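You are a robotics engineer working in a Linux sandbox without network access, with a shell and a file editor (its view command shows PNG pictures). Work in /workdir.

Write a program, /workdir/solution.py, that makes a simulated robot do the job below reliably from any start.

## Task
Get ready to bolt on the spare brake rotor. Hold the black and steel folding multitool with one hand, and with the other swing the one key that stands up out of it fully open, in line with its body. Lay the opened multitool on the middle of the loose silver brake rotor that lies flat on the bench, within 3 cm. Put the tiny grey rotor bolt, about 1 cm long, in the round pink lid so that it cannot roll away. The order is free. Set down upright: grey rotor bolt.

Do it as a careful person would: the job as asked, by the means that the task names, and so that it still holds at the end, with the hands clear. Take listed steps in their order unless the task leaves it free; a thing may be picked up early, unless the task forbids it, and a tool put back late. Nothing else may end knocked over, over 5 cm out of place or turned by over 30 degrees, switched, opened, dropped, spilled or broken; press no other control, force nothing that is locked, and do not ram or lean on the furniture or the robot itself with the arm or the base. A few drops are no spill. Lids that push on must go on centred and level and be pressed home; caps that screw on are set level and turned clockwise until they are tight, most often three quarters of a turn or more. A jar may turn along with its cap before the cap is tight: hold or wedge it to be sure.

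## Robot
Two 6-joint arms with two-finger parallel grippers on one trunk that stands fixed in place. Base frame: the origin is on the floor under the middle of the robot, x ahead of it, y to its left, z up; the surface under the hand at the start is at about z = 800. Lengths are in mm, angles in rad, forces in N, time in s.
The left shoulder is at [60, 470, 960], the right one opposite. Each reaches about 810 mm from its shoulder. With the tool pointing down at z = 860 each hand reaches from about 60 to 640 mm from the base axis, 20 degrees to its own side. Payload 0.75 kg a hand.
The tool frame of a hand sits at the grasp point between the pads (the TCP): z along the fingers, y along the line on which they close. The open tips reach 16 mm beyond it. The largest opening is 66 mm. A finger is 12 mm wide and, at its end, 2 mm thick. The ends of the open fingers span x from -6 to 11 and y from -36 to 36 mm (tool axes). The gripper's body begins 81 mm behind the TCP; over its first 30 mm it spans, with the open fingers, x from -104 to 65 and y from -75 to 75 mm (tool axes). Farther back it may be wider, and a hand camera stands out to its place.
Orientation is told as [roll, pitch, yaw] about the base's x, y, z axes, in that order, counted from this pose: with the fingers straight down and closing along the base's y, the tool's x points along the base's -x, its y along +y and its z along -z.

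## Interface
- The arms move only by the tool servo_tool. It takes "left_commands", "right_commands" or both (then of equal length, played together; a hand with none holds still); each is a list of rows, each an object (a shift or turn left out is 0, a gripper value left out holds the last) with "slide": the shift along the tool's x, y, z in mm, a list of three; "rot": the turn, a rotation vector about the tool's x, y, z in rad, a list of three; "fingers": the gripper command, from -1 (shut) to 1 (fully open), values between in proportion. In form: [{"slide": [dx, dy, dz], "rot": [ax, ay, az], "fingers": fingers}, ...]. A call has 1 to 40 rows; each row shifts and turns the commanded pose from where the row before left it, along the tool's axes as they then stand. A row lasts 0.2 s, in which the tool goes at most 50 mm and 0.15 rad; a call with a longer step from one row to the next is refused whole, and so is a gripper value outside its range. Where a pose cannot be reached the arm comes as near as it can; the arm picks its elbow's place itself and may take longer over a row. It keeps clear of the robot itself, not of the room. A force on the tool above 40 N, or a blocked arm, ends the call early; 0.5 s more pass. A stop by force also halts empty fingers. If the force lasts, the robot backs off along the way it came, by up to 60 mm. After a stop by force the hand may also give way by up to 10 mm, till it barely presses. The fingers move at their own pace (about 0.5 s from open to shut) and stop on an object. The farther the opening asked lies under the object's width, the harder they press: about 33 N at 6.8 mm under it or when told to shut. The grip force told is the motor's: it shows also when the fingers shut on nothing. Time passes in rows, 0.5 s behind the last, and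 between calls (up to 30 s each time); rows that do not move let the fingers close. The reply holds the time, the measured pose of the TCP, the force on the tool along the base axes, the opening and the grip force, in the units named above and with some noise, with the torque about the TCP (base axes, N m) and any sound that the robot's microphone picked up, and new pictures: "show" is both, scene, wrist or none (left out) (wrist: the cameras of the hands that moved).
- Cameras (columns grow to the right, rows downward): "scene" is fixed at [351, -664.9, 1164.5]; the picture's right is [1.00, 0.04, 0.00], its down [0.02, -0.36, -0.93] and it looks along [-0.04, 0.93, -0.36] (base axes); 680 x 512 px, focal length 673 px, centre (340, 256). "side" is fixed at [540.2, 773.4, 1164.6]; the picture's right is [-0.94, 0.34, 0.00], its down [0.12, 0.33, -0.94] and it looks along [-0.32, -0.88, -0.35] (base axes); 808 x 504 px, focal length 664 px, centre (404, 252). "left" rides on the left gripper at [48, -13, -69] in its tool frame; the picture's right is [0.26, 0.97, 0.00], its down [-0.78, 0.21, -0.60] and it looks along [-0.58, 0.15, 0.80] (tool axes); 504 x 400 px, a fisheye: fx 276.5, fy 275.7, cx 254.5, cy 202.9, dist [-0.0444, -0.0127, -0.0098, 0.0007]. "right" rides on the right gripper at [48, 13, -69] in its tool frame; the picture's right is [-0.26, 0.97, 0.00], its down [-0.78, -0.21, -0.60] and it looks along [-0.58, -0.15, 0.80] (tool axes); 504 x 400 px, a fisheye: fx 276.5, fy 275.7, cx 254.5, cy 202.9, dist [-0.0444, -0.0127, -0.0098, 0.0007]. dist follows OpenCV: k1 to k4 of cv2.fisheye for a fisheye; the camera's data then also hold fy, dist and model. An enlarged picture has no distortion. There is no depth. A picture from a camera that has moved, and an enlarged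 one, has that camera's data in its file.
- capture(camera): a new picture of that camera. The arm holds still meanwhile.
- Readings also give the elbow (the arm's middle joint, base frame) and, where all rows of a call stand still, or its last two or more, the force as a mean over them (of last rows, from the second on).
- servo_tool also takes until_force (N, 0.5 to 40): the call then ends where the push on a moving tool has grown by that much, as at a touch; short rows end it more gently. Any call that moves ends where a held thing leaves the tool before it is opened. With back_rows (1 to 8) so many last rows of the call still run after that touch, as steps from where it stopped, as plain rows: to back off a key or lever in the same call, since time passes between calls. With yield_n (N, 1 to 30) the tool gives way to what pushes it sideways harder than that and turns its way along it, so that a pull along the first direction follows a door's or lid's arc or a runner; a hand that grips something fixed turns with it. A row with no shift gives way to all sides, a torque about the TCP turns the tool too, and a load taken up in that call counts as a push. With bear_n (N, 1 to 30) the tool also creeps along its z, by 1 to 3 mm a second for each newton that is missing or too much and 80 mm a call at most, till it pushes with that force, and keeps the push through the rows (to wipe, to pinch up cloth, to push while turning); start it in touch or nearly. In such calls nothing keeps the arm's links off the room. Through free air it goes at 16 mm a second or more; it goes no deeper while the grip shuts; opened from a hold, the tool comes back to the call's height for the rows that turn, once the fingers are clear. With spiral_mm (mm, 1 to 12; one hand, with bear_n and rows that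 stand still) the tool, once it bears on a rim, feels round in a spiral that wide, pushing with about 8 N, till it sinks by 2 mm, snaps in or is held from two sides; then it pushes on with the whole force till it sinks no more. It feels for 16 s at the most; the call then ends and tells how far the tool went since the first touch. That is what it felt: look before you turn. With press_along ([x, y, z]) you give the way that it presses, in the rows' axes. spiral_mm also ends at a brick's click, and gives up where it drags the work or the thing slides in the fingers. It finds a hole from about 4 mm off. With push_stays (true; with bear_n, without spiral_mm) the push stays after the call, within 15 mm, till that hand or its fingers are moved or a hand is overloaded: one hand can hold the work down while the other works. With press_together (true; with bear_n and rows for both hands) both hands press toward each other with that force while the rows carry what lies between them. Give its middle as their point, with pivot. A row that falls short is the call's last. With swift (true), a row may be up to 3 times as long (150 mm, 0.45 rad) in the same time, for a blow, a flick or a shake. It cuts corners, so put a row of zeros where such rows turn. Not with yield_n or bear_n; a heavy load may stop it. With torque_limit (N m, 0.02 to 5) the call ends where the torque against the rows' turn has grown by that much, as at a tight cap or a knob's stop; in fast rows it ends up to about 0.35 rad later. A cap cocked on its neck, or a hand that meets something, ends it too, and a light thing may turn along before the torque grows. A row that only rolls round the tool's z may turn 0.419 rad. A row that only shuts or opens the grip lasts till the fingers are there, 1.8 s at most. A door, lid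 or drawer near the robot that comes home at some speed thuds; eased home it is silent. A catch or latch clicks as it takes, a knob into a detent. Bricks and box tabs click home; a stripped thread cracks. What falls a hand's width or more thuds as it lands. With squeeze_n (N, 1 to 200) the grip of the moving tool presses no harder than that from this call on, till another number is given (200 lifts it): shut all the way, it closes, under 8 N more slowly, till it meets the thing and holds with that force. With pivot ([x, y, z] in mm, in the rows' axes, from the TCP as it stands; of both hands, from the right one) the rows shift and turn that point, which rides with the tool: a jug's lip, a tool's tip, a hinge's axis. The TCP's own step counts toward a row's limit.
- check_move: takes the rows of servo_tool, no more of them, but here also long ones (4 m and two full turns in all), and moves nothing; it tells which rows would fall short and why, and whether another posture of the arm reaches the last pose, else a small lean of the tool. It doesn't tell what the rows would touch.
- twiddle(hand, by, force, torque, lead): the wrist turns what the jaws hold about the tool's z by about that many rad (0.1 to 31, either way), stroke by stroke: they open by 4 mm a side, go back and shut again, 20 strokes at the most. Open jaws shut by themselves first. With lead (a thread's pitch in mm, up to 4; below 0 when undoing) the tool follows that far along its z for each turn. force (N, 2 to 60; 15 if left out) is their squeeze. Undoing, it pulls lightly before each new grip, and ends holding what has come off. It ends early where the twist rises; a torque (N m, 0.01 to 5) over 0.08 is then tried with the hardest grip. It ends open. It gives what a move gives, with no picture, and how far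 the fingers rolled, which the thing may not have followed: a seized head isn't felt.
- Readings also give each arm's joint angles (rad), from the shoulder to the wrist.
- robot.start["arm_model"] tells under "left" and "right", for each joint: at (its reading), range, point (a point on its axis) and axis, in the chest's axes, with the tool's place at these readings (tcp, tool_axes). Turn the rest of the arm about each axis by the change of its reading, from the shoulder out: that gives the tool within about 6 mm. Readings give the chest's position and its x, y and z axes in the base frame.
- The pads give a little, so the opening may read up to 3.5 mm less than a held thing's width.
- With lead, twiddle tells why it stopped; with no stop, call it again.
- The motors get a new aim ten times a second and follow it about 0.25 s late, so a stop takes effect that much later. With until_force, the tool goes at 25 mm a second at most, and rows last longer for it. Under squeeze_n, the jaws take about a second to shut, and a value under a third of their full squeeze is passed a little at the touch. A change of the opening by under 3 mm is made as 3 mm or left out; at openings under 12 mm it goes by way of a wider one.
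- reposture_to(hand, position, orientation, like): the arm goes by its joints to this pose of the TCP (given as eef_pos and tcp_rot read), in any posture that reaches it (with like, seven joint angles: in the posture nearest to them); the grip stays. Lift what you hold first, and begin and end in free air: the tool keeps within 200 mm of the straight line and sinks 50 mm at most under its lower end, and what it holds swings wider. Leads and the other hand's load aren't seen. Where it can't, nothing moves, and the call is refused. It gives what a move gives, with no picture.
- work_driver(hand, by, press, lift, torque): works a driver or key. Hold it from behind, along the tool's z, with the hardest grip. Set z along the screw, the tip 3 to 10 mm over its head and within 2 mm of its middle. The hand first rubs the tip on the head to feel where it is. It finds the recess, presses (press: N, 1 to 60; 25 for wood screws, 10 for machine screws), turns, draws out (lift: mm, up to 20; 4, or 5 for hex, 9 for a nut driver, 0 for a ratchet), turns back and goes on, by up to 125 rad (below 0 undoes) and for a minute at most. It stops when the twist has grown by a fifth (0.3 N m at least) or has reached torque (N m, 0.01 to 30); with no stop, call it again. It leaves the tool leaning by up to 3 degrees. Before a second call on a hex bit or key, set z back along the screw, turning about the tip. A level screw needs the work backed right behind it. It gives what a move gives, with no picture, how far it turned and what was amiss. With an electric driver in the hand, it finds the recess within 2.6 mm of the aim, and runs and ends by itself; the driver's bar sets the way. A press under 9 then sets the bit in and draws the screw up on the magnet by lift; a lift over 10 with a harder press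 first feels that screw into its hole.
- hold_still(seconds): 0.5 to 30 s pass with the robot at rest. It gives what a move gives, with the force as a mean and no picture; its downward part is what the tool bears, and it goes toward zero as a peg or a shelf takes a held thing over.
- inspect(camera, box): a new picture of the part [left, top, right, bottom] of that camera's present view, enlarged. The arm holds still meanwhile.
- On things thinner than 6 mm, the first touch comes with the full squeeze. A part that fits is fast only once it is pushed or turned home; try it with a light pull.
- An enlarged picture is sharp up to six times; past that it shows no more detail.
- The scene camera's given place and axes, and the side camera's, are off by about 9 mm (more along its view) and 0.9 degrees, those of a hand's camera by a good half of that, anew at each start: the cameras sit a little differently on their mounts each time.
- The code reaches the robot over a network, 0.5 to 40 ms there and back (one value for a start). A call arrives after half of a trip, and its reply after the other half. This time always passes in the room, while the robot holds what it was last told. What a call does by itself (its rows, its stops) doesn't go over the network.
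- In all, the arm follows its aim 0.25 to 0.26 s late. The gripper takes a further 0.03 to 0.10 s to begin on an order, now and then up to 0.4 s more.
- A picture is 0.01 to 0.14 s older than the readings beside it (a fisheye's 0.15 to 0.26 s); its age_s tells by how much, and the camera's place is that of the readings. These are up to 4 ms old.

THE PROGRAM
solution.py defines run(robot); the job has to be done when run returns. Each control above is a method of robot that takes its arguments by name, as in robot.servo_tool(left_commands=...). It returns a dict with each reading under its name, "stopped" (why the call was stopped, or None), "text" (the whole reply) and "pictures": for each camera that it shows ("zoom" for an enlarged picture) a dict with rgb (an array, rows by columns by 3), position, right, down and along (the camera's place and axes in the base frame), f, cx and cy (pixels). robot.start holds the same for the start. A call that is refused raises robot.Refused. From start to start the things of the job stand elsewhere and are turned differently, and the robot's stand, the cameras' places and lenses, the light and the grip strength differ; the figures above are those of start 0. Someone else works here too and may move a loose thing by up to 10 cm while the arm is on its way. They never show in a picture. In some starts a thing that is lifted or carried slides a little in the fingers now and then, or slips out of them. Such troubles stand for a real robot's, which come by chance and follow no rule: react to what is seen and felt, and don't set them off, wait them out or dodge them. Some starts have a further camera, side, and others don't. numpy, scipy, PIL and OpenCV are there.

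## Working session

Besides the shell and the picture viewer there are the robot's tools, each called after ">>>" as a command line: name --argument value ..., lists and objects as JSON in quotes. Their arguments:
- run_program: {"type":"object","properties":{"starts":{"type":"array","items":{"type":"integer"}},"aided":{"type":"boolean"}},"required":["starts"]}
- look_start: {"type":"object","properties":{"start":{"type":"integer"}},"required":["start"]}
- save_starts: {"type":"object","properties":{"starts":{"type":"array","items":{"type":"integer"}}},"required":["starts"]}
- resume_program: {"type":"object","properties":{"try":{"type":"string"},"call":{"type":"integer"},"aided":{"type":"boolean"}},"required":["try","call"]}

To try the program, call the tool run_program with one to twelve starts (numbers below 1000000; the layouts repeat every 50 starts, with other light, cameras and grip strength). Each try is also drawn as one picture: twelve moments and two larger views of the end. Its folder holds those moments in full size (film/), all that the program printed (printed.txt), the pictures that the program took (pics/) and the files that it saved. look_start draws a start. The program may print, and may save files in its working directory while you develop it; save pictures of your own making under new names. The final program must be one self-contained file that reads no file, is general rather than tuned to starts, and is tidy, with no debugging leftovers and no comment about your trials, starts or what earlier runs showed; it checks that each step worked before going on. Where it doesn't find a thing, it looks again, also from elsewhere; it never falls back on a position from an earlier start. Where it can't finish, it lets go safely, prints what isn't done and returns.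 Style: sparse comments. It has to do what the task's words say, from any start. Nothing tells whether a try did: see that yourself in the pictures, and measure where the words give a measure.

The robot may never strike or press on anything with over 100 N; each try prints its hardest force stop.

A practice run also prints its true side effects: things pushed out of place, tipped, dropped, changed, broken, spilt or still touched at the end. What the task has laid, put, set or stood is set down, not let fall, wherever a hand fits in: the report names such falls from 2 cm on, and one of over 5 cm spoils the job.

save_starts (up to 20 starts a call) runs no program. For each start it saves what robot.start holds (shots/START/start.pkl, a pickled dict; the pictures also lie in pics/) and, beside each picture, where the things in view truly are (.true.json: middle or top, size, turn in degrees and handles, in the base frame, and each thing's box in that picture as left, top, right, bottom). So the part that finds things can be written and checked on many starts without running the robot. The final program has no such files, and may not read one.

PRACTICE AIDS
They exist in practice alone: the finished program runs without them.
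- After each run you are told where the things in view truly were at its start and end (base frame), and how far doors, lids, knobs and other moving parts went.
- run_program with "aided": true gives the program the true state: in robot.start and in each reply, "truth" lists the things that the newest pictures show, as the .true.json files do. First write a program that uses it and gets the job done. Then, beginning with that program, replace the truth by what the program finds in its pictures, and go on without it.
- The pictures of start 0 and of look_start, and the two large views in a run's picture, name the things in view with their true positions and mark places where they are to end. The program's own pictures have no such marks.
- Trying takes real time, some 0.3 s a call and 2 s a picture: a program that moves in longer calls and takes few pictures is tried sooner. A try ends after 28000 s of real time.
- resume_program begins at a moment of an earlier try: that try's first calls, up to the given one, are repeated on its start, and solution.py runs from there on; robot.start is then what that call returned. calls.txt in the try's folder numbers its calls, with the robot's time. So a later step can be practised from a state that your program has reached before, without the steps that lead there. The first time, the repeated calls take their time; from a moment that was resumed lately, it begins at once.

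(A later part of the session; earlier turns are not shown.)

>>> run_program --starts '[100,101,102,103,104,105,106,107,108,109,110,111]'

```text
start 100: the program ran to its end; ended at 440 s after 295 calls; force stops 0; side effects: none; picture: runs/039_start100/film.png
truly, at the start (base frame, mm): folding multitool middle [504.0, -90.0, 807.0], turned -90.0 degrees; star key middle [512.0, -116.0, 821.0], turned to 70.0 degrees (shut 0.0, open 180.0); slotted brake rotor middle [397.0, 266.0, 801.0], turned 16.0 degrees; spare bolt middle [350.0, -213.0, 805.0], turned -108.0 degrees; pink lid top [330.0, -19.0, 802.0], turned -109.0 degrees; pink tub lid middle [330.0, -19.0, 806.0], turned -109.0 degrees; three millimetre key middle [490.0, -109.0, 807.0], turned to -0.0 degrees (shut 0.0, open 180.0); cross-head key middle [501.0, -108.0, 807.0], turned to -0.0 degrees (shut 0.0, open 180.0); four millimetre key middle [496.0, -75.0, 807.0], turned to -0.0 degrees (shut 0.0, open 180.0); five millimetre key middle [507.0, -78.0, 807.0], turned to -0.0 degrees (shut 0.0, open 180.0); thinnest hex key middle [517.0, -68.0, 807.0], turned to -0.0 degrees (shut 0.0, open 180.0); pink rag middle [624.0, -424.0, 816.0], its own corners [[625.0, -274.0, 803.0], [603.0, -524.0, 803.0], [605.0, -567.0, 806.0], [737.0, -359.0, 808.0]], 38% lying open
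truly, at the end (base frame, mm): folding multitool middle [398.0, 275.0, 809.0], turned -90.0 degrees; star key middle [406.0, 229.0, 809.0], turned to 180.0 degrees (shut 0.0, open 180.0); slotted brake rotor middle [399.0, 265.0, 801.0], turned 16.0 degrees; spare bolt middle [325.0, -34.0, 807.0], turned 114.0 degrees; pink lid top [331.0, -16.0, 802.0], turned -109.0 degrees; four millimetre key middle [390.0, 291.0, 809.0], turned to -0.0 degrees (shut 0.0, open 180.0); five millimetre key middle [401.0, 288.0, 809.0], turned to -0.0 degrees (shut 0.0, open 180.0); thinnest hex key middle [411.0, 297.0, 809.0], turned to -0.0 degrees (shut 0.0, open 180.0); three millimetre key middle [384.0, 256.0, 809.0], turned to -0.0 degrees (shut 0.0, open 180.0); cross-head key middle [395.0, 258.0, 809.0], turned to -0.0 degrees (shut 0.0, open 180.0); pink rag middle [624.0, -424.0, 816.0], its own corners [[625.0, -274.0, 803.0], [603.0, -524.0, 803.0], [605.0, -567.0, 806.0], [737.0, -359.0, 808.0]], 38% lying open; green star driver middle [380.0, 829.0, 806.0], turned -90.0 degrees; grey shop towel middle [379.0, -800.0, 806.0], its own corners [[238.0, -649.0, 805.0], [252.0, -946.0, 803.0], [507.0, -951.0, 807.0], [518.0, -653.0, 803.0]], 89% lying open
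truly, parts that move: star key turns from 0 (shut) to 180 (open) degrees: 70 at the start, 70 to 180 on the way, 180 at the end; three millimetre key turns from 0 (shut) to 180 (open) degrees: -0 at the start, -0 to -0 on the way, -0 at the end; cross-head key turns from 0 (shut) to 180 (open) degrees: -0 at the start, -0 to -0 on the way, -0 at the end; four millimetre key turns from 0 (shut) to 180 (open) degrees: -0 at the start, -0 to -0 on the way, -0 at the end; five millimetre key turns from 0 (shut) to 180 (open) degrees: -0 at the start, -0 to -0 on the way, -0 at the end; thinnest hex key turns from 0 (shut) to 180 (open) degrees: -0 at the start, -0 to -0 on the way, -0 at the end; pliers handle turns from 0 (shut) to 32 (open) degrees: 0 at the start, 0 to 0 on the way, 0 at the end; inner race turns from 0 (shut) to 360 (open) degrees: 0 at the start, 0 to 0 on the way, 0 at the end

start 101: the program ran to its end; ended at 355 s after 231 calls; force stops 0; side effects: none; picture: runs/039_start101/film.png
truly, at the start (base frame, mm): folding multitool middle [496.0, -168.0, 807.0], turned -90.0 degrees; star key middle [504.0, -194.0, 821.0], turned to 70.0 degrees (shut 0.0, open 180.0); slotted brake rotor middle [311.0, 91.0, 801.0], turned -8.0 degrees; spare bolt middle [420.0, -346.0, 805.0], turned -136.0 degrees; pink lid top [328.0, -135.0, 802.0], turned -68.0 degrees; pink tub lid middle [328.0, -135.0, 806.0], turned -68.0 degrees; three millimetre key middle [482.0, -187.0, 807.0], turned to -0.0 degrees (shut 0.0, open 180.0); cross-head key middle [493.0, -186.0, 807.0], turned to -0.0 degrees (shut 0.0, open 180.0); four millimetre key middle [488.0, -153.0, 807.0], turned to -0.0 degrees (shut 0.0, open 180.0); five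 millimetre key middle [499.0, -156.0, 807.0], turned to -0.0 degrees (shut 0.0, open 180.0); thinnest hex key middle [509.0, -146.0, 807.0], turned to -0.0 degrees (shut 0.0, open 180.0); pink rag middle [624.0, -474.0, 816.0], its own corners [[625.0, -324.0, 803.0], [603.0, -574.0, 803.0], [605.0, -617.0, 806.0], [737.0, -409.0, 808.0]], 38% lying open
truly, at the end (base frame, mm): folding multitool middle [314.0, 96.0, 809.0], turned -107.0 degrees; star key middle [308.0, 50.0, 809.0], turned to 180.0 degrees (shut 0.0, open 180.0); slotted brake rotor middle [311.0, 91.0, 801.0], turned -8.0 degrees; spare bolt middle [316.0, -151.0, 807.0], turned -107.0 degrees; pink lid top [328.0, -135.0, 802.0], turned -68.0 degrees; pink tub lid middle [328.0, -135.0, 806.0], turned -68.0 degrees; four millimetre key middle [311.0, 114.0, 809.0], turned to -0.0 degrees (shut 0.0, open 180.0); thinnest hex key middle [333.0, 113.0, 809.0], turned to -0.0 degrees (shut 0.0, open 180.0); five millimetre key middle [320.0, 108.0, 809.0], turned to -0.0 degrees (shut 0.0, open 180.0); green star driver middle [380.0, 779.0, 806.0], turned -90.0 degrees; three millimetre key middle [295.0, 82.0, 809.0], turned to -0.0 degrees (shut 0.0, open 180.0); cross-head key middle [306.0, 80.0, 809.0], turned to -0.0 degrees (shut 0.0, open 180.0); pink rag middle [624.0, -474.0, 816.0], its own corners [[625.0, -324.0, 803.0], [603.0, -574.0, 803.0], [605.0, -617.0, 806.0], [737.0, -409.0, 808.0]], 38% lying open
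truly, parts that move: star key turns from 0 (shut) to 180 (open) degrees: 70 at the start, 70 to 180 on the way, 180 at the end; three millimetre key turns from 0 (shut) to 180 (open) degrees: -0 at the start, -0 to -0 on the way, -0 at the end; cross-head key turns from 0 (shut) to 180 (open) degrees: -0 at the start, -0 to -0 on the way, -0 at the end; four millimetre key turns from 0 (shut) to 180 (open) degrees: -0 at the start, -0 to -0 on the way, -0 at the end; five millimetre key turns from 0 (shut) to 180 (open) degrees: -0 at the start, -0 to -0 on the way, -0 at the end; thinnest hex key turns from 0 (shut) to 180 (open) degrees: -0 at the start, -0 to -0 on the way, -0 at the end; pliers handle turns from 0 (shut) to 32 (open) degrees: 0 at the start, 0 to 0 on the way, 0 at the end

start 102: the program ran to its end; ended at 287 s after 189 calls; force stops 0; side effects: none; picture: runs/039_start102/film.png
truly, at the start (base frame, mm): folding multitool middle [470.0, -66.0, 807.0], turned -90.0 degrees; star key middle [478.0, -92.0, 821.0], turned to 70.0 degrees (shut 0.0, open 180.0); slotted brake rotor middle [367.0, 202.0, 801.0], turned -122.0 degrees; spare bolt middle [532.0, -216.0, 805.0], turned -8.0 degrees; pink lid top [318.0, -65.0, 802.0], turned 171.0 degrees; pink tub lid middle [318.0, -65.0, 806.0], turned 171.0 degrees; four millimetre key middle [462.0, -51.0, 807.0], turned to -0.0 degrees (shut 0.0, open 180.0); five millimetre key middle [473.0, -53.0, 807.0], turned to -0.0 degrees (shut 0.0, open 180.0); thinnest hex key middle [483.0, -44.0, 807.0], turned to -0.0 degrees (shut 0.0, open 180.0); three millimetre key middle [456.0, -85.0, 807.0], turned to -0.0 degrees (shut 0.0, open 180.0); cross-head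 key middle [467.0, -84.0, 807.0], turned to -0.0 degrees (shut 0.0, open 180.0)
truly, at the end (base frame, mm): folding multitool middle [368.0, 210.0, 809.0], turned -90.0 degrees; star key middle [376.0, 164.0, 809.0], turned to 180.0 degrees (shut 0.0, open 180.0); slotted brake rotor middle [367.0, 202.0, 801.0], turned -122.0 degrees; spare bolt middle [307.0, -81.0, 807.0], turned 22.0 degrees; pink lid top [318.0, -65.0, 802.0], turned 171.0 degrees; four millimetre key middle [360.0, 225.0, 809.0], turned to -0.0 degrees (shut 0.0, open 180.0); thinnest hex key middle [381.0, 231.0, 809.0], turned to -0.0 degrees (shut 0.0, open 180.0); five millimetre key middle [371.0, 222.0, 809.0], turned to -0.0 degrees (shut 0.0, open 180.0); three millimetre key middle [354.0, 190.0, 809.0], turned to -0.0 degrees (shut 0.0, open 180.0); cross-head key middle [365.0, 192.0, 809.0], turned to -0.0 degrees (shut 0.0, open 180.0); pink rag middle [624.0, -424.0, 816.0], its own corners [[625.0, -274.0, 803.0], [603.0, -524.0, 803.0], [605.0, -567.0, 806.0], [737.0, -359.0, 808.0]], 38% lying open; pink tub lid middle [318.0, -65.0, 806.0], turned 171.0 degrees
truly, parts that move: star key turns from 0 (shut) to 180 (open) degrees: 70 at the start, 70 to 180 on the way, 180 at the end; four millimetre key turns from 0 (shut) to 180 (open) degrees: -0 at the start, -0 to -0 on the way, -0 at the end; five millimetre key turns from 0 (shut) to 180 (open) degrees: -0 at the start, -0 to -0 on the way, -0 at the end; thinnest hex key turns from 0 (shut) to 180 (open) degrees: -0 at the start, -0 to -0 on the way, -0 at the end; three millimetre key turns from 0 (shut) to 180 (open) degrees: -0 at the start, -0 to -0 on the way, -0 at the end; cross-head key turns from 0 (shut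) to 180 (open) degrees: -0 at the start, -0 to -0 on the way, -0 at the end; pliers handle turns from 0 (shut) to 32 (open) degrees: 0 at the start, 0 to 0 on the way, 0 at the end

start 103: the program ran to its end; ended at 344 s after 227 calls; force stops 0; side effects: none; picture: runs/039_start103/film.png
truly, at the start (base frame, mm): folding multitool middle [494.0, -88.0, 807.0], turned -90.0 degrees; star key middle [502.0, -114.0, 821.0], turned to 70.0 degrees (shut 0.0, open 180.0); slotted brake rotor middle [368.0, 246.0, 801.0], turned 33.0 degrees; spare bolt middle [517.0, -155.0, 805.0], turned -79.0 degrees; pink lid top [317.0, -81.0, 802.0], turned -163.0 degrees; pink tub lid middle [317.0, -81.0, 806.0], turned -163.0 degrees; three millimetre key middle [480.0, -107.0, 807.0], turned to -0.0 degrees (shut 0.0, open 180.0); cross-head key middle [491.0, -106.0, 807.0], turned to -0.0 degrees (shut 0.0, open 180.0); four millimetre key middle [486.0, -73.0, 807.0], turned to -0.0 degrees (shut 0.0, open 180.0); five millimetre key middle [497.0, -75.0, 807.0], turned to -0.0 degrees (shut 0.0, open 180.0); thinnest hex key middle [507.0, -66.0, 807.0], turned to -0.0 degrees (shut 0.0, open 180.0); pink rag middle [624.0, -374.0, 816.0], its own corners [[625.0, -224.0, 803.0], [603.0, -474.0, 803.0], [605.0, -517.0, 806.0], [737.0, -309.0, 808.0]], 38% lying open
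truly, at the end (base frame, mm): folding multitool middle [370.0, 253.0, 809.0], turned -93.0 degrees; star key middle [375.0, 207.0, 809.0], turned to 179.5 degrees (shut 0.0, open 180.0); slotted brake rotor middle [368.0, 246.0, 801.0], turned 33.0 degrees; spare bolt middle [306.0, -98.0, 807.0], turned -56.0 degrees; pink lid top [317.0, -81.0, 802.0], turned -163.0 degrees; four millimetre key middle [363.0, 268.0, 809.0], turned to -0.0 degrees (shut 0.0, open 180.0); five millimetre key middle [373.0, 265.0, 809.0], turned to -0.0 degrees (shut 0.0, open 180.0); thinnest hex key middle [385.0, 273.0, 809.0], turned to -0.0 degrees (shut 0.0, open 180.0); three millimetre key middle [355.0, 234.0, 809.0], turned to -0.0 degrees (shut 0.0, open 180.0); cross-head key middle [366.0, 235.0, 809.0], turned to -0.0 degrees (shut 0.0, open 180.0); pink tub lid middle [317.0, -81.0, 806.0], turned -163.0 degrees; pink rag middle [624.0, -374.0, 816.0], its own corners [[625.0, -224.0, 803.0], [603.0, -474.0, 803.0], [605.0, -517.0, 806.0], [737.0, -309.0, 808.0]], 38% lying open; grey shop towel middle [379.0, -750.0, 806.0], its own corners [[238.0, -599.0, 805.0], [252.0, -896.0, 803.0], [507.0, -901.0, 807.0], [518.0, -603.0, 803.0]], 89% lying open
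truly, parts that move: star key turns from 0 (shut) to 180 (open) degrees: 70 at the start, 70 to 179.5 on the way, 179.5 at the end; three millimetre key turns from 0 (shut) to 180 (open) degrees: -0 at the start, -0 to -0 on the way, -0 at the end; cross-head key turns from 0 (shut) to 180 (open) degrees: -0 at the start, -0 to -0 on the way, -0 at the end; four millimetre key turns from 0 (shut) to 180 (open) degrees: -0 at the start, -0 to -0 on the way, -0 at the end; five millimetre key turns from 0 (shut) to 180 (open) degrees: -0 at the start, -0 to -0 on the way, -0 at the end; thinnest hex key turns from 0 (shut) to 180 (open) degrees: -0 at the start, -0 to -0 on the way, -0 at the end; pliers handle turns from 0 (shut) to 32 (open) degrees: 0 at the start, 0 to 0 on the way, 0 at the end

start 104: the program ran to its end; ended at 499 s after 323 calls; force stops 0; side effects: none; picture: runs/039_start104/film.png
truly, at the start (base frame, mm): folding multitool middle [501.0, 53.0, 807.0], turned -90.0 degrees; star key middle [509.0, 27.0, 821.0], turned to 70.0 degrees (shut 0.0, open 180.0); slotted brake rotor middle [389.0, 299.0, 801.0], turned 148.0 degrees; spare bolt middle [507.0, -63.0, 805.0], turned -177.0 degrees; pink lid top [301.0, -39.0, 802.0], turned 178.0 degrees; pink tub lid middle [301.0, -39.0, 806.0], turned 178.0 degrees; three millimetre key middle [488.0, 34.0, 807.0], turned to -0.0 degrees (shut 0.0, open 180.0); cross-head key middle [498.0, 35.0, 807.0], turned to -0.0 degrees (shut 0.0, open 180.0); four millimetre key middle [493.0, 68.0, 807.0], turned to -0.0 degrees (shut 0.0, open 180.0); five millimetre key middle [504.0, 66.0, 807.0], turned to -0.0 degrees (shut 0.0, open 180.0); thinnest hex key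 middle [514.0, 75.0, 807.0], turned to -0.0 degrees (shut 0.0, open 180.0)
truly, at the end (base frame, mm): folding multitool middle [390.0, 308.0, 809.0], turned -89.0 degrees; star key middle [399.0, 262.0, 809.0], turned to 180.0 degrees (shut 0.0, open 180.0); slotted brake rotor middle [389.0, 299.0, 801.0], turned 148.0 degrees; spare bolt middle [292.0, -56.0, 807.0], turned 154.0 degrees; pink lid top [301.0, -39.0, 802.0], turned 178.0 degrees; four millimetre key middle [382.0, 323.0, 809.0], turned to -0.0 degrees (shut 0.0, open 180.0); five millimetre key middle [393.0, 321.0, 809.0], turned to -0.0 degrees (shut 0.0, open 180.0); thinnest hex key middle [403.0, 330.0, 809.0], turned to -0.0 degrees (shut 0.0, open 180.0); three millimetre key middle [377.0, 289.0, 809.0], turned to -0.0 degrees (shut 0.0, open 180.0); cross-head key middle [388.0, 290.0, 809.0], turned to -0.0 degrees (shut 0.0, open 180.0); pink rag middle [624.0, -424.0, 816.0], its own corners [[625.0, -273.0, 803.0], [603.0, -524.0, 803.0], [606.0, -567.0, 806.0], [737.0, -358.0, 808.0]], 38% lying open; pink tub lid middle [301.0, -39.0, 806.0], turned 178.0 degrees; green star driver middle [380.0, 829.0, 806.0], turned -90.0 degrees
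truly, parts that move: star key turns from 0 (shut) to 180 (open) degrees: 70 at the start, 69.7 to 180 on the way, 180 at the end; three millimetre key turns from 0 (shut) to 180 (open) degrees: -0 at the start, -0 to -0 on the way, -0 at the end; cross-head key turns from 0 (shut) to 180 (open) degrees: -0 at the start, -0 to -0 on the way, -0 at the end; four millimetre key turns from 0 (shut) to 180 (open) degrees: -0 at the start, -0 to -0 on the way, -0 at the end; five millimetre key turns from 0 (shut) to 180 (open) degrees: -0 at the start, -0 to -0 on the way, -0 at the end; thinnest hex key turns from 0 (shut) to 180 (open) degrees: -0 at the start, -0 to -0 on the way, -0 at the end; pliers handle turns from 0 (shut) to 32 (open) degrees: 0 at the start, 0 to 0 on the way, 0 at the end

start 105: the program ran to its end; ended at 383 s after 260 calls; force stops 0; side effects: none; picture: runs/039_start105/film.png
truly, at the start (base frame, mm): folding multitool middle [565.0, 18.0, 807.0], turned -90.0 degrees; star key middle [573.0, -8.0, 821.0], turned to 70.0 degrees (shut 0.0, open 180.0); slotted brake rotor middle [487.0, 255.0, 801.0], turned 93.0 degrees; spare bolt middle [455.0, -227.0, 805.0], turned -68.0 degrees; pink lid top [395.0, -47.0, 802.0], turned 174.0 degrees; pink tub lid middle [395.0, -47.0, 806.0], turned 174.0 degrees; four millimetre key middle [557.0, 33.0, 807.0], turned to -0.0 degrees (shut 0.0, open 180.0); three millimetre key middle [551.0, -1.0, 807.0], turned to -0.0 degrees (shut 0.0, open 180.0); five millimetre key middle [568.0, 30.0, 807.0], turned to -0.0 degrees (shut 0.0, open 180.0); cross-head key middle [562.0, 0.0, 807.0], turned to -0.0 degrees (shut 0.0, open 180.0); thinnest hex key middle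 [579.0, 39.0, 807.0], turned to -0.0 degrees (shut 0.0, open 180.0)
truly, at the end (base frame, mm): folding multitool middle [489.0, 261.0, 809.0], turned -88.0 degrees; star key middle [499.0, 216.0, 809.0], turned to 180.0 degrees (shut 0.0, open 180.0); slotted brake rotor middle [487.0, 255.0, 801.0], turned 93.0 degrees; spare bolt middle [383.0, -63.0, 807.0], turned -51.0 degrees; pink lid top [395.0, -47.0, 802.0], turned 174.0 degrees; four millimetre key middle [480.0, 276.0, 809.0], turned to -0.0 degrees (shut 0.0, open 180.0); five millimetre key middle [491.0, 274.0, 809.0], turned to -0.0 degrees (shut 0.0, open 180.0); thinnest hex key middle [502.0, 283.0, 809.0], turned to -0.0 degrees (shut 0.0, open 180.0); three millimetre key middle [476.0, 242.0, 809.0], turned to -0.0 degrees (shut 0.0, open 180.0); cross-head key middle [487.0, 244.0, 809.0], turned to -0.0 degrees (shut 0.0, open 180.0); pink tub lid middle [395.0, -47.0, 806.0], turned 174.0 degrees; pink rag middle [674.0, -424.0, 816.0], its own corners [[675.0, -274.0, 803.0], [653.0, -524.0, 803.0], [655.0, -567.0, 806.0], [787.0, -359.0, 808.0]], 38% lying open; green star driver middle [430.0, 829.0, 806.0], turned -90.0 degrees
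truly, parts that move: star key turns from 0 (shut) to 180 (open) degrees: 70 at the start, 70 to 180 on the way, 180 at the end; four millimetre key turns from 0 (shut) to 180 (open) degrees: -0 at the start, -0 to -0 on the way, -0 at the end; three millimetre key turns from 0 (shut) to 180 (open) degrees: -0 at the start, -0 to -0 on the way, -0 at the end; five millimetre key turns from 0 (shut) to 180 (open) degrees: -0 at the start, -0 to -0 on the way, -0 at the end; cross-head key turns from 0 (shut) to 180 (open) degrees: -0 at the start, -0 to -0 on the way, -0 at the end; thinnest hex key turns from 0 (shut) to 180 (open) degrees: -0 at the start, -0 to -0 on the way, -0 at the end; pliers handle turns from 0 (shut) to 32 (open) degrees: 0 at the start, 0 to 0 on the way, 0 at the end

start 106: the program ran to its end; ended at 360 s after 229 calls; force stops 0; side effects: none; picture: runs/039_start106/film.png
truly, at the start (base frame, mm): folding multitool middle [561.0, -158.0, 807.0], turned -90.0 degrees; star key middle [569.0, -184.0, 821.0], turned to 70.0 degrees (shut 0.0, open 180.0); slotted brake rotor middle [360.0, 228.0, 801.0], turned 21.0 degrees; spare bolt middle [575.0, -229.0, 805.0], turned -141.0 degrees; pink lid top [373.0, -114.0, 802.0], turned -168.0 degrees; pink tub lid middle [373.0, -114.0, 806.0], turned -168.0 degrees; three millimetre key middle [547.0, -177.0, 807.0], turned to -0.0 degrees (shut 0.0, open 180.0); cross-head key middle [558.0, -176.0, 807.0], turned to -0.0 degrees (shut 0.0, open 180.0); four millimetre key middle [553.0, -143.0, 807.0], turned to -0.0 degrees (shut 0.0, open 180.0); five millimetre key middle [564.0, -146.0, 807.0], turned to -0.0 degrees (shut 0.0, open 180.0); thinnest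 hex key middle [574.0, -137.0, 807.0], turned to -0.0 degrees (shut 0.0, open 180.0); pink rag middle [674.0, -424.0, 816.0], its own corners [[675.0, -274.0, 803.0], [653.0, -524.0, 803.0], [655.0, -567.0, 806.0], [787.0, -359.0, 808.0]], 38% lying open
truly, at the end (base frame, mm): folding multitool middle [363.0, 237.0, 809.0], turned -99.0 degrees; star key middle [364.0, 191.0, 809.0], turned to 180.0 degrees (shut 0.0, open 180.0); slotted brake rotor middle [360.0, 228.0, 801.0], turned 21.0 degrees; spare bolt middle [360.0, -130.0, 807.0], turned -117.0 degrees; pink lid top [373.0, -114.0, 802.0], turned -168.0 degrees; four millimetre key middle [358.0, 254.0, 809.0], turned to -0.0 degrees (shut 0.0, open 180.0); five millimetre key middle [368.0, 249.0, 809.0], turned to -0.0 degrees (shut 0.0, open 180.0); thinnest hex key middle [380.0, 256.0, 809.0], turned to -0.0 degrees (shut 0.0, open 180.0); three millimetre key middle [347.0, 220.0, 809.0], turned to -0.0 degrees (shut 0.0, open 180.0); cross-head key middle [358.0, 220.0, 809.0], turned to -0.0 degrees (shut 0.0, open 180.0); pink tub lid middle [373.0, -114.0, 806.0], turned -168.0 degrees; pink rag middle [674.0, -424.0, 816.0], its own corners [[675.0, -274.0, 803.0], [653.0, -524.0, 803.0], [655.0, -567.0, 806.0], [787.0, -359.0, 808.0]], 38% lying open; green star driver middle [430.0, 829.0, 806.0], turned -90.0 degrees
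truly, parts that move: star key turns from 0 (shut) to 180 (open) degrees: 70 at the start, 70 to 180 on the way, 180 at the end; three millimetre key turns from 0 (shut) to 180 (open) degrees: -0 at the start, -0 to -0 on the way, -0 at the end; cross-head key turns from 0 (shut) to 180 (open) degrees: -0 at the start, -0 to -0 on the way, -0 at the end; four millimetre key turns from 0 (shut) to 180 (open) degrees: -0 at the start, -0 to -0 on the way, -0 at the end; five millimetre key turns from 0 (shut) to 180 (open) degrees: -0 at the start, -0 to -0 on the way, -0 at the end; thinnest hex key turns from 0 (shut) to 180 (open) degrees: -0 at the start, -0 to -0 on the way, -0 at the end; pliers handle turns from 0 (shut) to 32 (open) degrees: 0 at the start, 0 to 0 on the way, 0 at the end

start 107: the program ran to its end; ended at 433 s after 279 calls; force stops 0; side effects: none; picture: runs/039_start107/film.png
truly, at the start (base frame, mm): folding multitool middle [435.0, -182.0, 807.0], turned -90.0 degrees; star key middle [443.0, -208.0, 821.0], turned to 70.0 degrees (shut 0.0, open 180.0); slotted brake rotor middle [375.0, 214.0, 801.0], turned 65.0 degrees; spare bolt middle [537.0, -181.0, 805.0], turned -167.0 degrees; pink lid top [315.0, -9.0, 802.0], turned 170.0 degrees; pink tub lid middle [315.0, -9.0, 806.0], turned 170.0 degrees; four millimetre key middle [427.0, -167.0, 807.0], turned to -0.0 degrees (shut 0.0, open 180.0); thinnest hex key middle [448.0, -160.0, 807.0], turned to -0.0 degrees (shut 0.0, open 180.0); five millimetre key middle [438.0, -169.0, 807.0], turned to -0.0 degrees (shut 0.0, open 180.0); three millimetre key middle [422.0, -201.0, 807.0], turned to -0.0 degrees (shut 0.0, open 180.0); cross-head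 key middle [432.0, -200.0, 807.0], turned to -0.0 degrees (shut 0.0, open 180.0); pink rag middle [624.0, -474.0, 816.0], its own corners [[625.0, -323.0, 803.0], [603.0, -574.0, 803.0], [606.0, -617.0, 806.0], [737.0, -408.0, 808.0]], 38% lying open
truly, at the end (base frame, mm): folding multitool middle [377.0, 220.0, 809.0], turned -87.0 degrees; star key middle [387.0, 175.0, 809.0], turned to 180.0 degrees (shut 0.0, open 180.0); slotted brake rotor middle [375.0, 214.0, 801.0], turned 66.0 degrees; spare bolt middle [303.0, -30.0, 807.0], turned -137.0 degrees; pink lid top [315.0, -8.0, 802.0], turned 170.0 degrees; four millimetre key middle [368.0, 235.0, 809.0], turned to -0.0 degrees (shut 0.0, open 180.0); thinnest hex key middle [389.0, 242.0, 809.0], turned to -0.0 degrees (shut 0.0, open 180.0); five millimetre key middle [379.0, 233.0, 809.0], turned to -0.0 degrees (shut 0.0, open 180.0); three millimetre key middle [364.0, 200.0, 809.0], turned to -0.0 degrees (shut 0.0, open 180.0); cross-head key middle [375.0, 202.0, 809.0], turned to -0.0 degrees (shut 0.0, open 180.0); green star driver middle [380.0, 779.0, 806.0], turned -90.0 degrees; pink rag middle [624.0, -474.0, 816.0], its own corners [[625.0, -323.0, 803.0], [603.0, -574.0, 803.0], [606.0, -617.0, 806.0], [737.0, -408.0, 808.0]], 38% lying open
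truly, parts that move: star key turns from 0 (shut) to 180 (open) degrees: 70 at the start, 70 to 180 on the way, 180 at the end; four millimetre key turns from 0 (shut) to 180 (open) degrees: -0 at the start, -0 to -0 on the way, -0 at the end; thinnest hex key turns from 0 (shut) to 180 (open) degrees: -0 at the start, -0 to -0 on the way, -0 at the end; five millimetre key turns from 0 (shut) to 180 (open) degrees: -0 at the start, -0 to -0 on the way, -0 at the end; three millimetre key turns from 0 (shut) to 180 (open) degrees: -0 at the start, -0 to -0 on the way, -0 at the end; cross-head key turns from 0 (shut) to 180 (open) degrees: -0 at the start, -0 to -0 on the way, -0 at the end; pliers handle turns from 0 (shut) to 32 (open) degrees: 0 at the start, 0 to 0 on the way, 0 at the end

start 108: the program ran to its end; ended at 333 s after 222 calls; force stops 0; side effects: none; picture: runs/039_start108/film.png
truly, at the start (base frame, mm): folding multitool middle [591.0, 73.0, 807.0], turned -90.0 degrees; star key middle [599.0, 47.0, 821.0], turned to 70.0 degrees (shut 0.0, open 180.0); slotted brake rotor middle [461.0, 159.0, 801.0], turned 76.0 degrees; spare bolt middle [509.0, -214.0, 805.0], turned -98.0 degrees; pink lid top [360.0, -153.0, 802.0], turned -170.0 degrees; pink tub lid middle [360.0, -153.0, 806.0], turned -170.0 degrees; four millimetre key middle [583.0, 88.0, 807.0], turned to -0.0 degrees (shut 0.0, open 180.0); three millimetre key middle [578.0, 54.0, 807.0], turned to -0.0 degrees (shut 0.0, open 180.0); five millimetre key middle [594.0, 86.0, 807.0], turned to -0.0 degrees (shut 0.0, open 180.0); cross-head key middle [588.0, 55.0, 807.0], turned to -0.0 degrees (shut 0.0, open 180.0); thinnest hex key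 middle [604.0, 95.0, 807.0], turned to -0.0 degrees (shut 0.0, open 180.0)
truly, at the end (base frame, mm): folding multitool middle [463.0, 166.0, 809.0], turned -87.0 degrees; star key middle [473.0, 120.0, 809.0], turned to 180.0 degrees (shut 0.0, open 180.0); slotted brake rotor middle [461.0, 159.0, 801.0], turned 76.0 degrees; spare bolt middle [344.0, -169.0, 807.0], turned -82.0 degrees; pink lid top [360.0, -152.0, 802.0], turned -170.0 degrees; pink tub lid middle [360.0, -152.0, 806.0], turned -170.0 degrees; four millimetre key middle [454.0, 181.0, 809.0], turned to -0.0 degrees (shut 0.0, open 180.0); thinnest hex key middle [475.0, 188.0, 809.0], turned to -0.0 degrees (shut 0.0, open 180.0); five millimetre key middle [465.0, 178.0, 809.0], turned to -0.0 degrees (shut 0.0, open 180.0); three millimetre key middle [450.0, 146.0, 809.0], turned to -0.0 degrees (shut 0.0, open 180.0); cross-head key middle [461.0, 148.0, 809.0], turned to -0.0 degrees (shut 0.0, open 180.0); pink rag middle [674.0, -424.0, 816.0], its own corners [[675.0, -273.0, 803.0], [653.0, -524.0, 803.0], [656.0, -567.0, 806.0], [787.0, -358.0, 808.0]], 38% lying open; green star driver middle [430.0, 829.0, 806.0], turned -90.0 degrees
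truly, parts that move: star key turns from 0 (shut) to 180 (open) degrees: 70 at the start, 70 to 180 on the way, 180 at the end; four millimetre key turns from 0 (shut) to 180 (open) degrees: -0 at the start, -0 to -0 on the way, -0 at the end; three millimetre key turns from 0 (shut) to 180 (open) degrees: -0 at the start, -0 to -0 on the way, -0 at the end; five millimetre key turns from 0 (shut) to 180 (open) degrees: -0 at the start, -0 to -0 on the way, -0 at the end; cross-head key turns from 0 (shut) to 180 (open) degrees: -0 at the start, -0 to -0 on the way, -0 at the end; thinnest hex key turns from 0 (shut) to 180 (open) degrees: -0 at the start, -0 to -0 on the way, -0 at the end; pliers handle turns from 0 (shut) to 32 (open) degrees: 0 at the start, 0 to 0 on the way, 0 at the end

start 109: the program ran to its end; ended at 285 s after 194 calls; force stops 0; side effects: none; picture: runs/039_start109/film.png
truly, at the start (base frame, mm): folding multitool middle [509.0, -59.0, 807.0], turned -90.0 degrees; star key middle [517.0, -85.0, 821.0], turned to 70.0 degrees (shut 0.0, open 180.0); slotted brake rotor middle [478.0, 161.0, 801.0], turned 30.0 degrees; spare bolt middle [481.0, -333.0, 805.0], turned 112.0 degrees; pink lid top [330.0, -208.0, 802.0], turned 110.0 degrees; pink tub lid middle [330.0, -208.0, 806.0], turned 110.0 degrees; three millimetre key middle [496.0, -78.0, 807.0], turned to -0.0 degrees (shut 0.0, open 180.0); cross-head key middle [506.0, -77.0, 807.0], turned to -0.0 degrees (shut 0.0, open 180.0); four millimetre key middle [501.0, -44.0, 807.0], turned to -0.0 degrees (shut 0.0, open 180.0); five millimetre key middle [512.0, -46.0, 807.0], turned to -0.0 degrees (shut 0.0, open 180.0); thinnest hex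 key middle [522.0, -37.0, 807.0], turned to -0.0 degrees (shut 0.0, open 180.0); pink rag middle [624.0, -424.0, 816.0], its own corners [[625.0, -273.0, 803.0], [603.0, -524.0, 803.0], [606.0, -567.0, 806.0], [737.0, -358.0, 808.0]], 38% lying open; combination pliers middle [761.0, -357.0, 805.0], turned -173.0 degrees; pliers handle middle [758.0, -375.0, 805.0], turned to 0.0 degrees (shut 0.0, open 32.0)
truly, at the end (base frame, mm): folding multitool middle [479.0, 166.0, 809.0], turned -95.0 degrees; star key middle [483.0, 120.0, 809.0], turned to 180.0 degrees (shut 0.0, open 180.0); slotted brake rotor middle [478.0, 161.0, 801.0], turned 30.0 degrees; spare bolt middle [315.0, -224.0, 807.0], turned 138.0 degrees; pink lid top [330.0, -208.0, 802.0], turned 110.0 degrees; pink tub lid middle [330.0, -208.0, 806.0], turned 110.0 degrees; four millimetre key middle [472.0, 182.0, 809.0], turned to -0.0 degrees (shut 0.0, open 180.0); five millimetre key middle [483.0, 178.0, 809.0], turned to -0.0 degrees (shut 0.0, open 180.0); thinnest hex key middle [494.0, 186.0, 809.0], turned to -0.0 degrees (shut 0.0, open 180.0); three millimetre key middle [464.0, 148.0, 809.0], turned to -0.0 degrees (shut 0.0, open 180.0); cross-head key middle [474.0, 149.0, 809.0], turned to -0.0 degrees (shut 0.0, open 180.0); pink rag middle [624.0, -424.0, 816.0], its own corners [[625.0, -273.0, 803.0], [603.0, -524.0, 803.0], [606.0, -567.0, 806.0], [737.0, -358.0, 808.0]], 38% lying open; green star driver middle [380.0, 829.0, 806.0], turned -90.0 degrees; grey shop towel middle [379.0, -800.0, 806.0], its own corners [[238.0, -649.0, 805.0], [252.0, -946.0, 803.0], [507.0, -950.0, 807.0], [518.0, -653.0, 803.0]], 89% lying open
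truly, parts that move: star key turns from 0 (shut) to 180 (open) degrees: 70 at the start, 70 to 180 on the way, 180 at the end; three millimetre key turns from 0 (shut) to 180 (open) degrees: -0 at the start, -0 to -0 on the way, -0 at the end; cross-head key turns from 0 (shut) to 180 (open) degrees: -0 at the start, -0 to -0 on the way, -0 at the end; four millimetre key turns from 0 (shut) to 180 (open) degrees: -0 at the start, -0 to -0 on the way, -0 at the end; five millimetre key turns from 0 (shut) to 180 (open) degrees: -0 at the start, -0 to -0 on the way, -0 at the end; thinnest hex key turns from 0 (shut) to 180 (open) degrees: -0 at the start, -0 to -0 on the way, -0 at the end; pliers handle turns from 0 (shut) to 32 (open) degrees: 0 at the start, 0 to 0 on the way, 0 at the end

start 110: the program ran to its end; ended at 353 s after 241 calls; force stops 0; side effects: none; picture: runs/039_start110/film.png
truly, at the start (base frame, mm): folding multitool middle [481.0, -94.0, 807.0], turned -90.0 degrees; star key middle [489.0, -120.0, 821.0], turned to 70.0 degrees (shut 0.0, open 180.0); slotted brake rotor middle [487.0, 210.0, 801.0], turned -132.0 degrees; spare bolt middle [429.0, -254.0, 805.0], turned -153.0 degrees; pink lid top [311.0, -140.0, 802.0], turned 0.0 degrees; pink tub lid middle [311.0, -140.0, 806.0], turned 0.0 degrees; three millimetre key middle [467.0, -113.0, 807.0], turned to -0.0 degrees (shut 0.0, open 180.0); cross-head key middle [478.0, -112.0, 807.0], turned to -0.0 degrees (shut 0.0, open 180.0); four millimetre key middle [473.0, -79.0, 807.0], turned to -0.0 degrees (shut 0.0, open 180.0); five millimetre key middle [484.0, -81.0, 807.0], turned to -0.0 degrees (shut 0.0, open 180.0); thinnest hex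 key middle [494.0, -72.0, 807.0], turned to -0.0 degrees (shut 0.0, open 180.0); pink rag middle [624.0, -424.0, 816.0], its own corners [[625.0, -274.0, 803.0], [603.0, -524.0, 803.0], [605.0, -567.0, 806.0], [737.0, -359.0, 808.0]], 38% lying open
truly, at the end (base frame, mm): folding multitool middle [489.0, 218.0, 809.0], turned -91.0 degrees; star key middle [496.0, 172.0, 809.0], turned to 180.0 degrees (shut 0.0, open 180.0); slotted brake rotor middle [487.0, 210.0, 801.0], turned -132.0 degrees; spare bolt middle [301.0, -156.0, 807.0], turned -130.0 degrees; pink lid top [311.0, -141.0, 802.0], turned 0.0 degrees; four millimetre key middle [481.0, 234.0, 809.0], turned to -0.0 degrees (shut 0.0, open 180.0); five millimetre key middle [492.0, 231.0, 809.0], turned to -0.0 degrees (shut 0.0, open 180.0); thinnest hex key middle [503.0, 239.0, 809.0], turned to -0.0 degrees (shut 0.0, open 180.0); pink tub lid middle [311.0, -141.0, 806.0], turned 0.0 degrees; three millimetre key middle [475.0, 199.0, 809.0], turned to -0.0 degrees (shut 0.0, open 180.0); cross-head key middle [486.0, 201.0, 809.0], turned to -0.0 degrees (shut 0.0, open 180.0); pink rag middle [624.0, -424.0, 816.0], its own corners [[625.0, -274.0, 803.0], [603.0, -524.0, 803.0], [605.0, -567.0, 806.0], [737.0, -359.0, 808.0]], 38% lying open
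truly, parts that move: star key turns from 0 (shut) to 180 (open) degrees: 70 at the start, 70 to 180 on the way, 180 at the end; three millimetre key turns from 0 (shut) to 180 (open) degrees: -0 at the start, -0 to -0 on the way, -0 at the end; cross-head key turns from 0 (shut) to 180 (open) degrees: -0 at the start, -0 to -0 on the way, -0 at the end; four millimetre key turns from 0 (shut) to 180 (open) degrees: -0 at the start, -0 to -0 on the way, -0 at the end; five millimetre key turns from 0 (shut) to 180 (open) degrees: -0 at the start, -0 to -0 on the way, -0 at the end; thinnest hex key turns from 0 (shut) to 180 (open) degrees: -0 at the start, -0 to -0 on the way, -0 at the end; pliers handle turns from 0 (shut) to 32 (open) degrees: 0 at the start, 0 to 0 on the way, 0 at the end

start 111: the program ran to its end; ended at 344 s after 226 calls; force stops 0; side effects: none; picture: runs/039_start111/film.png
truly, at the start (base frame, mm): folding multitool middle [485.0, 63.0, 807.0], turned -90.0 degrees; star key middle [493.0, 37.0, 821.0], turned to 70.0 degrees (shut 0.0, open 180.0); slotted brake rotor middle [433.0, 236.0, 801.0], turned -57.0 degrees; spare bolt middle [401.0, -266.0, 805.0], turned -179.0 degrees; pink lid top [337.0, -58.0, 802.0], turned 100.0 degrees; pink tub lid middle [337.0, -58.0, 806.0], turned 100.0 degrees; three millimetre key middle [472.0, 44.0, 807.0], turned to -0.0 degrees (shut 0.0, open 180.0); cross-head key middle [482.0, 45.0, 807.0], turned to -0.0 degrees (shut 0.0, open 180.0); four millimetre key middle [477.0, 78.0, 807.0], turned to -0.0 degrees (shut 0.0, open 180.0); five millimetre key middle [488.0, 76.0, 807.0], turned to -0.0 degrees (shut 0.0, open 180.0); thinnest hex key middle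 [499.0, 85.0, 807.0], turned to -0.0 degrees (shut 0.0, open 180.0); pink rag middle [624.0, -424.0, 816.0], its own corners [[625.0, -274.0, 803.0], [603.0, -524.0, 803.0], [605.0, -567.0, 806.0], [737.0, -359.0, 808.0]], 38% lying open
truly, at the end (base frame, mm): folding multitool middle [436.0, 243.0, 809.0], turned -91.0 degrees; star key middle [442.0, 197.0, 809.0], turned to 180.0 degrees (shut 0.0, open 180.0); slotted brake rotor middle [433.0, 236.0, 801.0], turned -57.0 degrees; spare bolt middle [323.0, -76.0, 807.0], turned -154.0 degrees; pink lid top [337.0, -58.0, 802.0], turned 100.0 degrees; four millimetre key middle [428.0, 259.0, 809.0], turned to -0.0 degrees (shut 0.0, open 180.0); five millimetre key middle [439.0, 256.0, 809.0], turned to -0.0 degrees (shut 0.0, open 180.0); thinnest hex key middle [450.0, 264.0, 809.0], turned to -0.0 degrees (shut 0.0, open 180.0); three millimetre key middle [422.0, 224.0, 809.0], turned to -0.0 degrees (shut 0.0, open 180.0); cross-head key middle [432.0, 226.0, 809.0], turned to -0.0 degrees (shut 0.0, open 180.0); pink rag middle [624.0, -424.0, 816.0], its own corners [[625.0, -274.0, 803.0], [603.0, -524.0, 803.0], [605.0, -567.0, 806.0], [737.0, -359.0, 808.0]], 38% lying open; pink tub lid middle [337.0, -58.0, 806.0], turned 100.0 degrees; green star driver middle [380.0, 829.0, 806.0], turned -90.0 degrees; grey shop towel middle [379.0, -800.0, 806.0], its own corners [[238.0, -649.0, 805.0], [252.0, -946.0, 803.0], [507.0, -951.0, 807.0], [518.0, -653.0, 803.0]], 89% lying open
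truly, parts that move: star key turns from 0 (shut) to 180 (open) degrees: 70 at the start, 70 to 180 on the way, 180 at the end; three millimetre key turns from 0 (shut) to 180 (open) degrees: -0 at the start, -0 to -0 on the way, -0 at the end; cross-head key turns from 0 (shut) to 180 (open) degrees: -0 at the start, -0 to -0 on the way, -0 at the end; four millimetre key turns from 0 (shut) to 180 (open) degrees: -0 at the start, -0 to -0 on the way, -0 at the end; five millimetre key turns from 0 (shut) to 180 (open) degrees: -0 at the start, -0 to -0 on the way, -0 at the end; thinnest hex key turns from 0 (shut) to 180 (open) degrees: -0 at the start, -0 to -0 on the way, -0 at the end; pliers handle turns from 0 (shut) to 32 (open) degrees: 0 at the start, 0 to 0 on the way, 0 at the end
```

```bash
cd /workdir; cp solution.py solution_run039.py; ls runs/039_start104 runs/039_start104/film; for d in runs/039_start*; do echo "$d: [$(cat $d/printed.txt 2>/dev/null)]"; done; head -5 runs/039_start104/calls.txt | cut -c1-200
```

```text
runs/039_start104:
calls.txt
film
film.png
pics
printed.txt
solution.py

runs/039_start104/film:
00_0s.png
01_32s.png
02_55s.png
03_80s.png
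04_112s.png
05_142s.png
06_172s.png
07_214s.png
08_270s.png
09_339s.png
10_422s.png
11_499s.png
runs/039_start100: []
runs/039_start101: []
runs/039_start102: []
runs/039_start103: []
runs/039_start104: []
runs/039_start105: []
runs/039_start106: []
runs/039_start107: []
runs/039_start108: []
runs/039_start109: []
runs/039_start110: []
runs/039_start111: []
1 0.8 s reposture_to
2 1.5 s reposture_to
3 7.9 s servo_tool
4 11.7 s servo_tool
5 11.7 s capture
```

View /workdir/runs/039_start104/film.png

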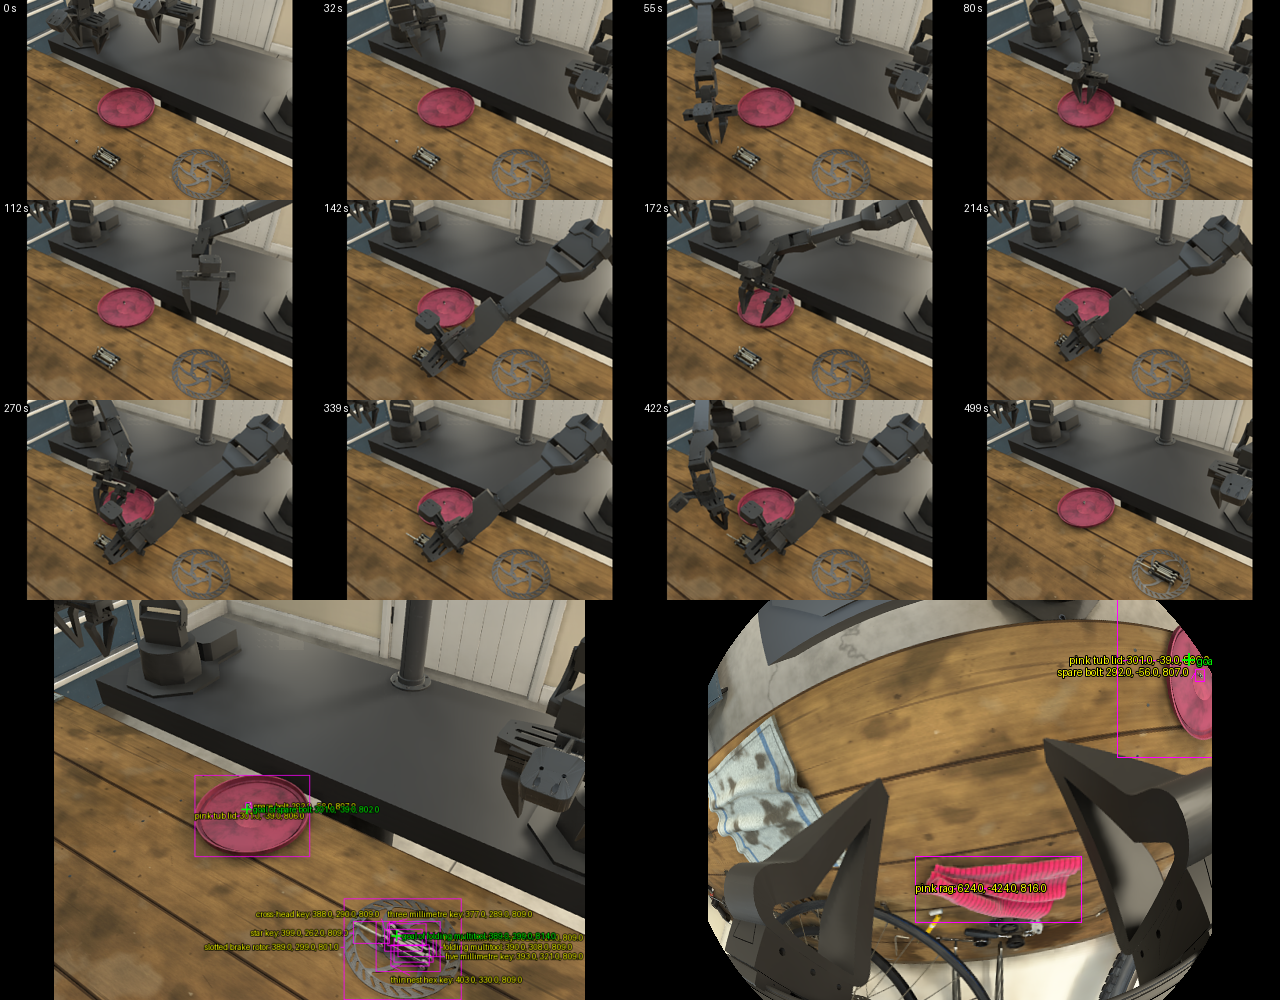

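```bash
cd /workdir && for d in runs/039_start*; do echo "$d: reposture at $(grep reposture $d/calls.txt | awk '{printf "%s ", $1}') total $(wc -l < $d/calls.txt)"; done; ls runs/039_start104/pics | head -5; ls runs/039_start104/pics | wc -l
```

```text
runs/039_start100: reposture at 1 2 32 34 293 295  total 295
runs/039_start101: reposture at 1 2 229 231  total 231
runs/039_start102: reposture at 1 2 187 189  total 189
runs/039_start103: reposture at 1 2 225 227  total 227
runs/039_start104: reposture at 1 2 104 108 225 229 321 323  total 323
runs/039_start105: reposture at 1 2 96 101 258 260  total 260
runs/039_start106: reposture at 1 2 227 229  total 229
runs/039_start107: reposture at 1 2 183 187 277 279  total 279
runs/039_start108: reposture at 1 2 220 222  total 222
runs/039_start109: reposture at 1 2 192 194  total 194
runs/039_start110: reposture at 1 2 239 241  total 241
runs/039_start111: reposture at 1 2 224 226  total 226
000_left.json
000_left.png
000_right.json
000_right.png
000_scene.json
226
```

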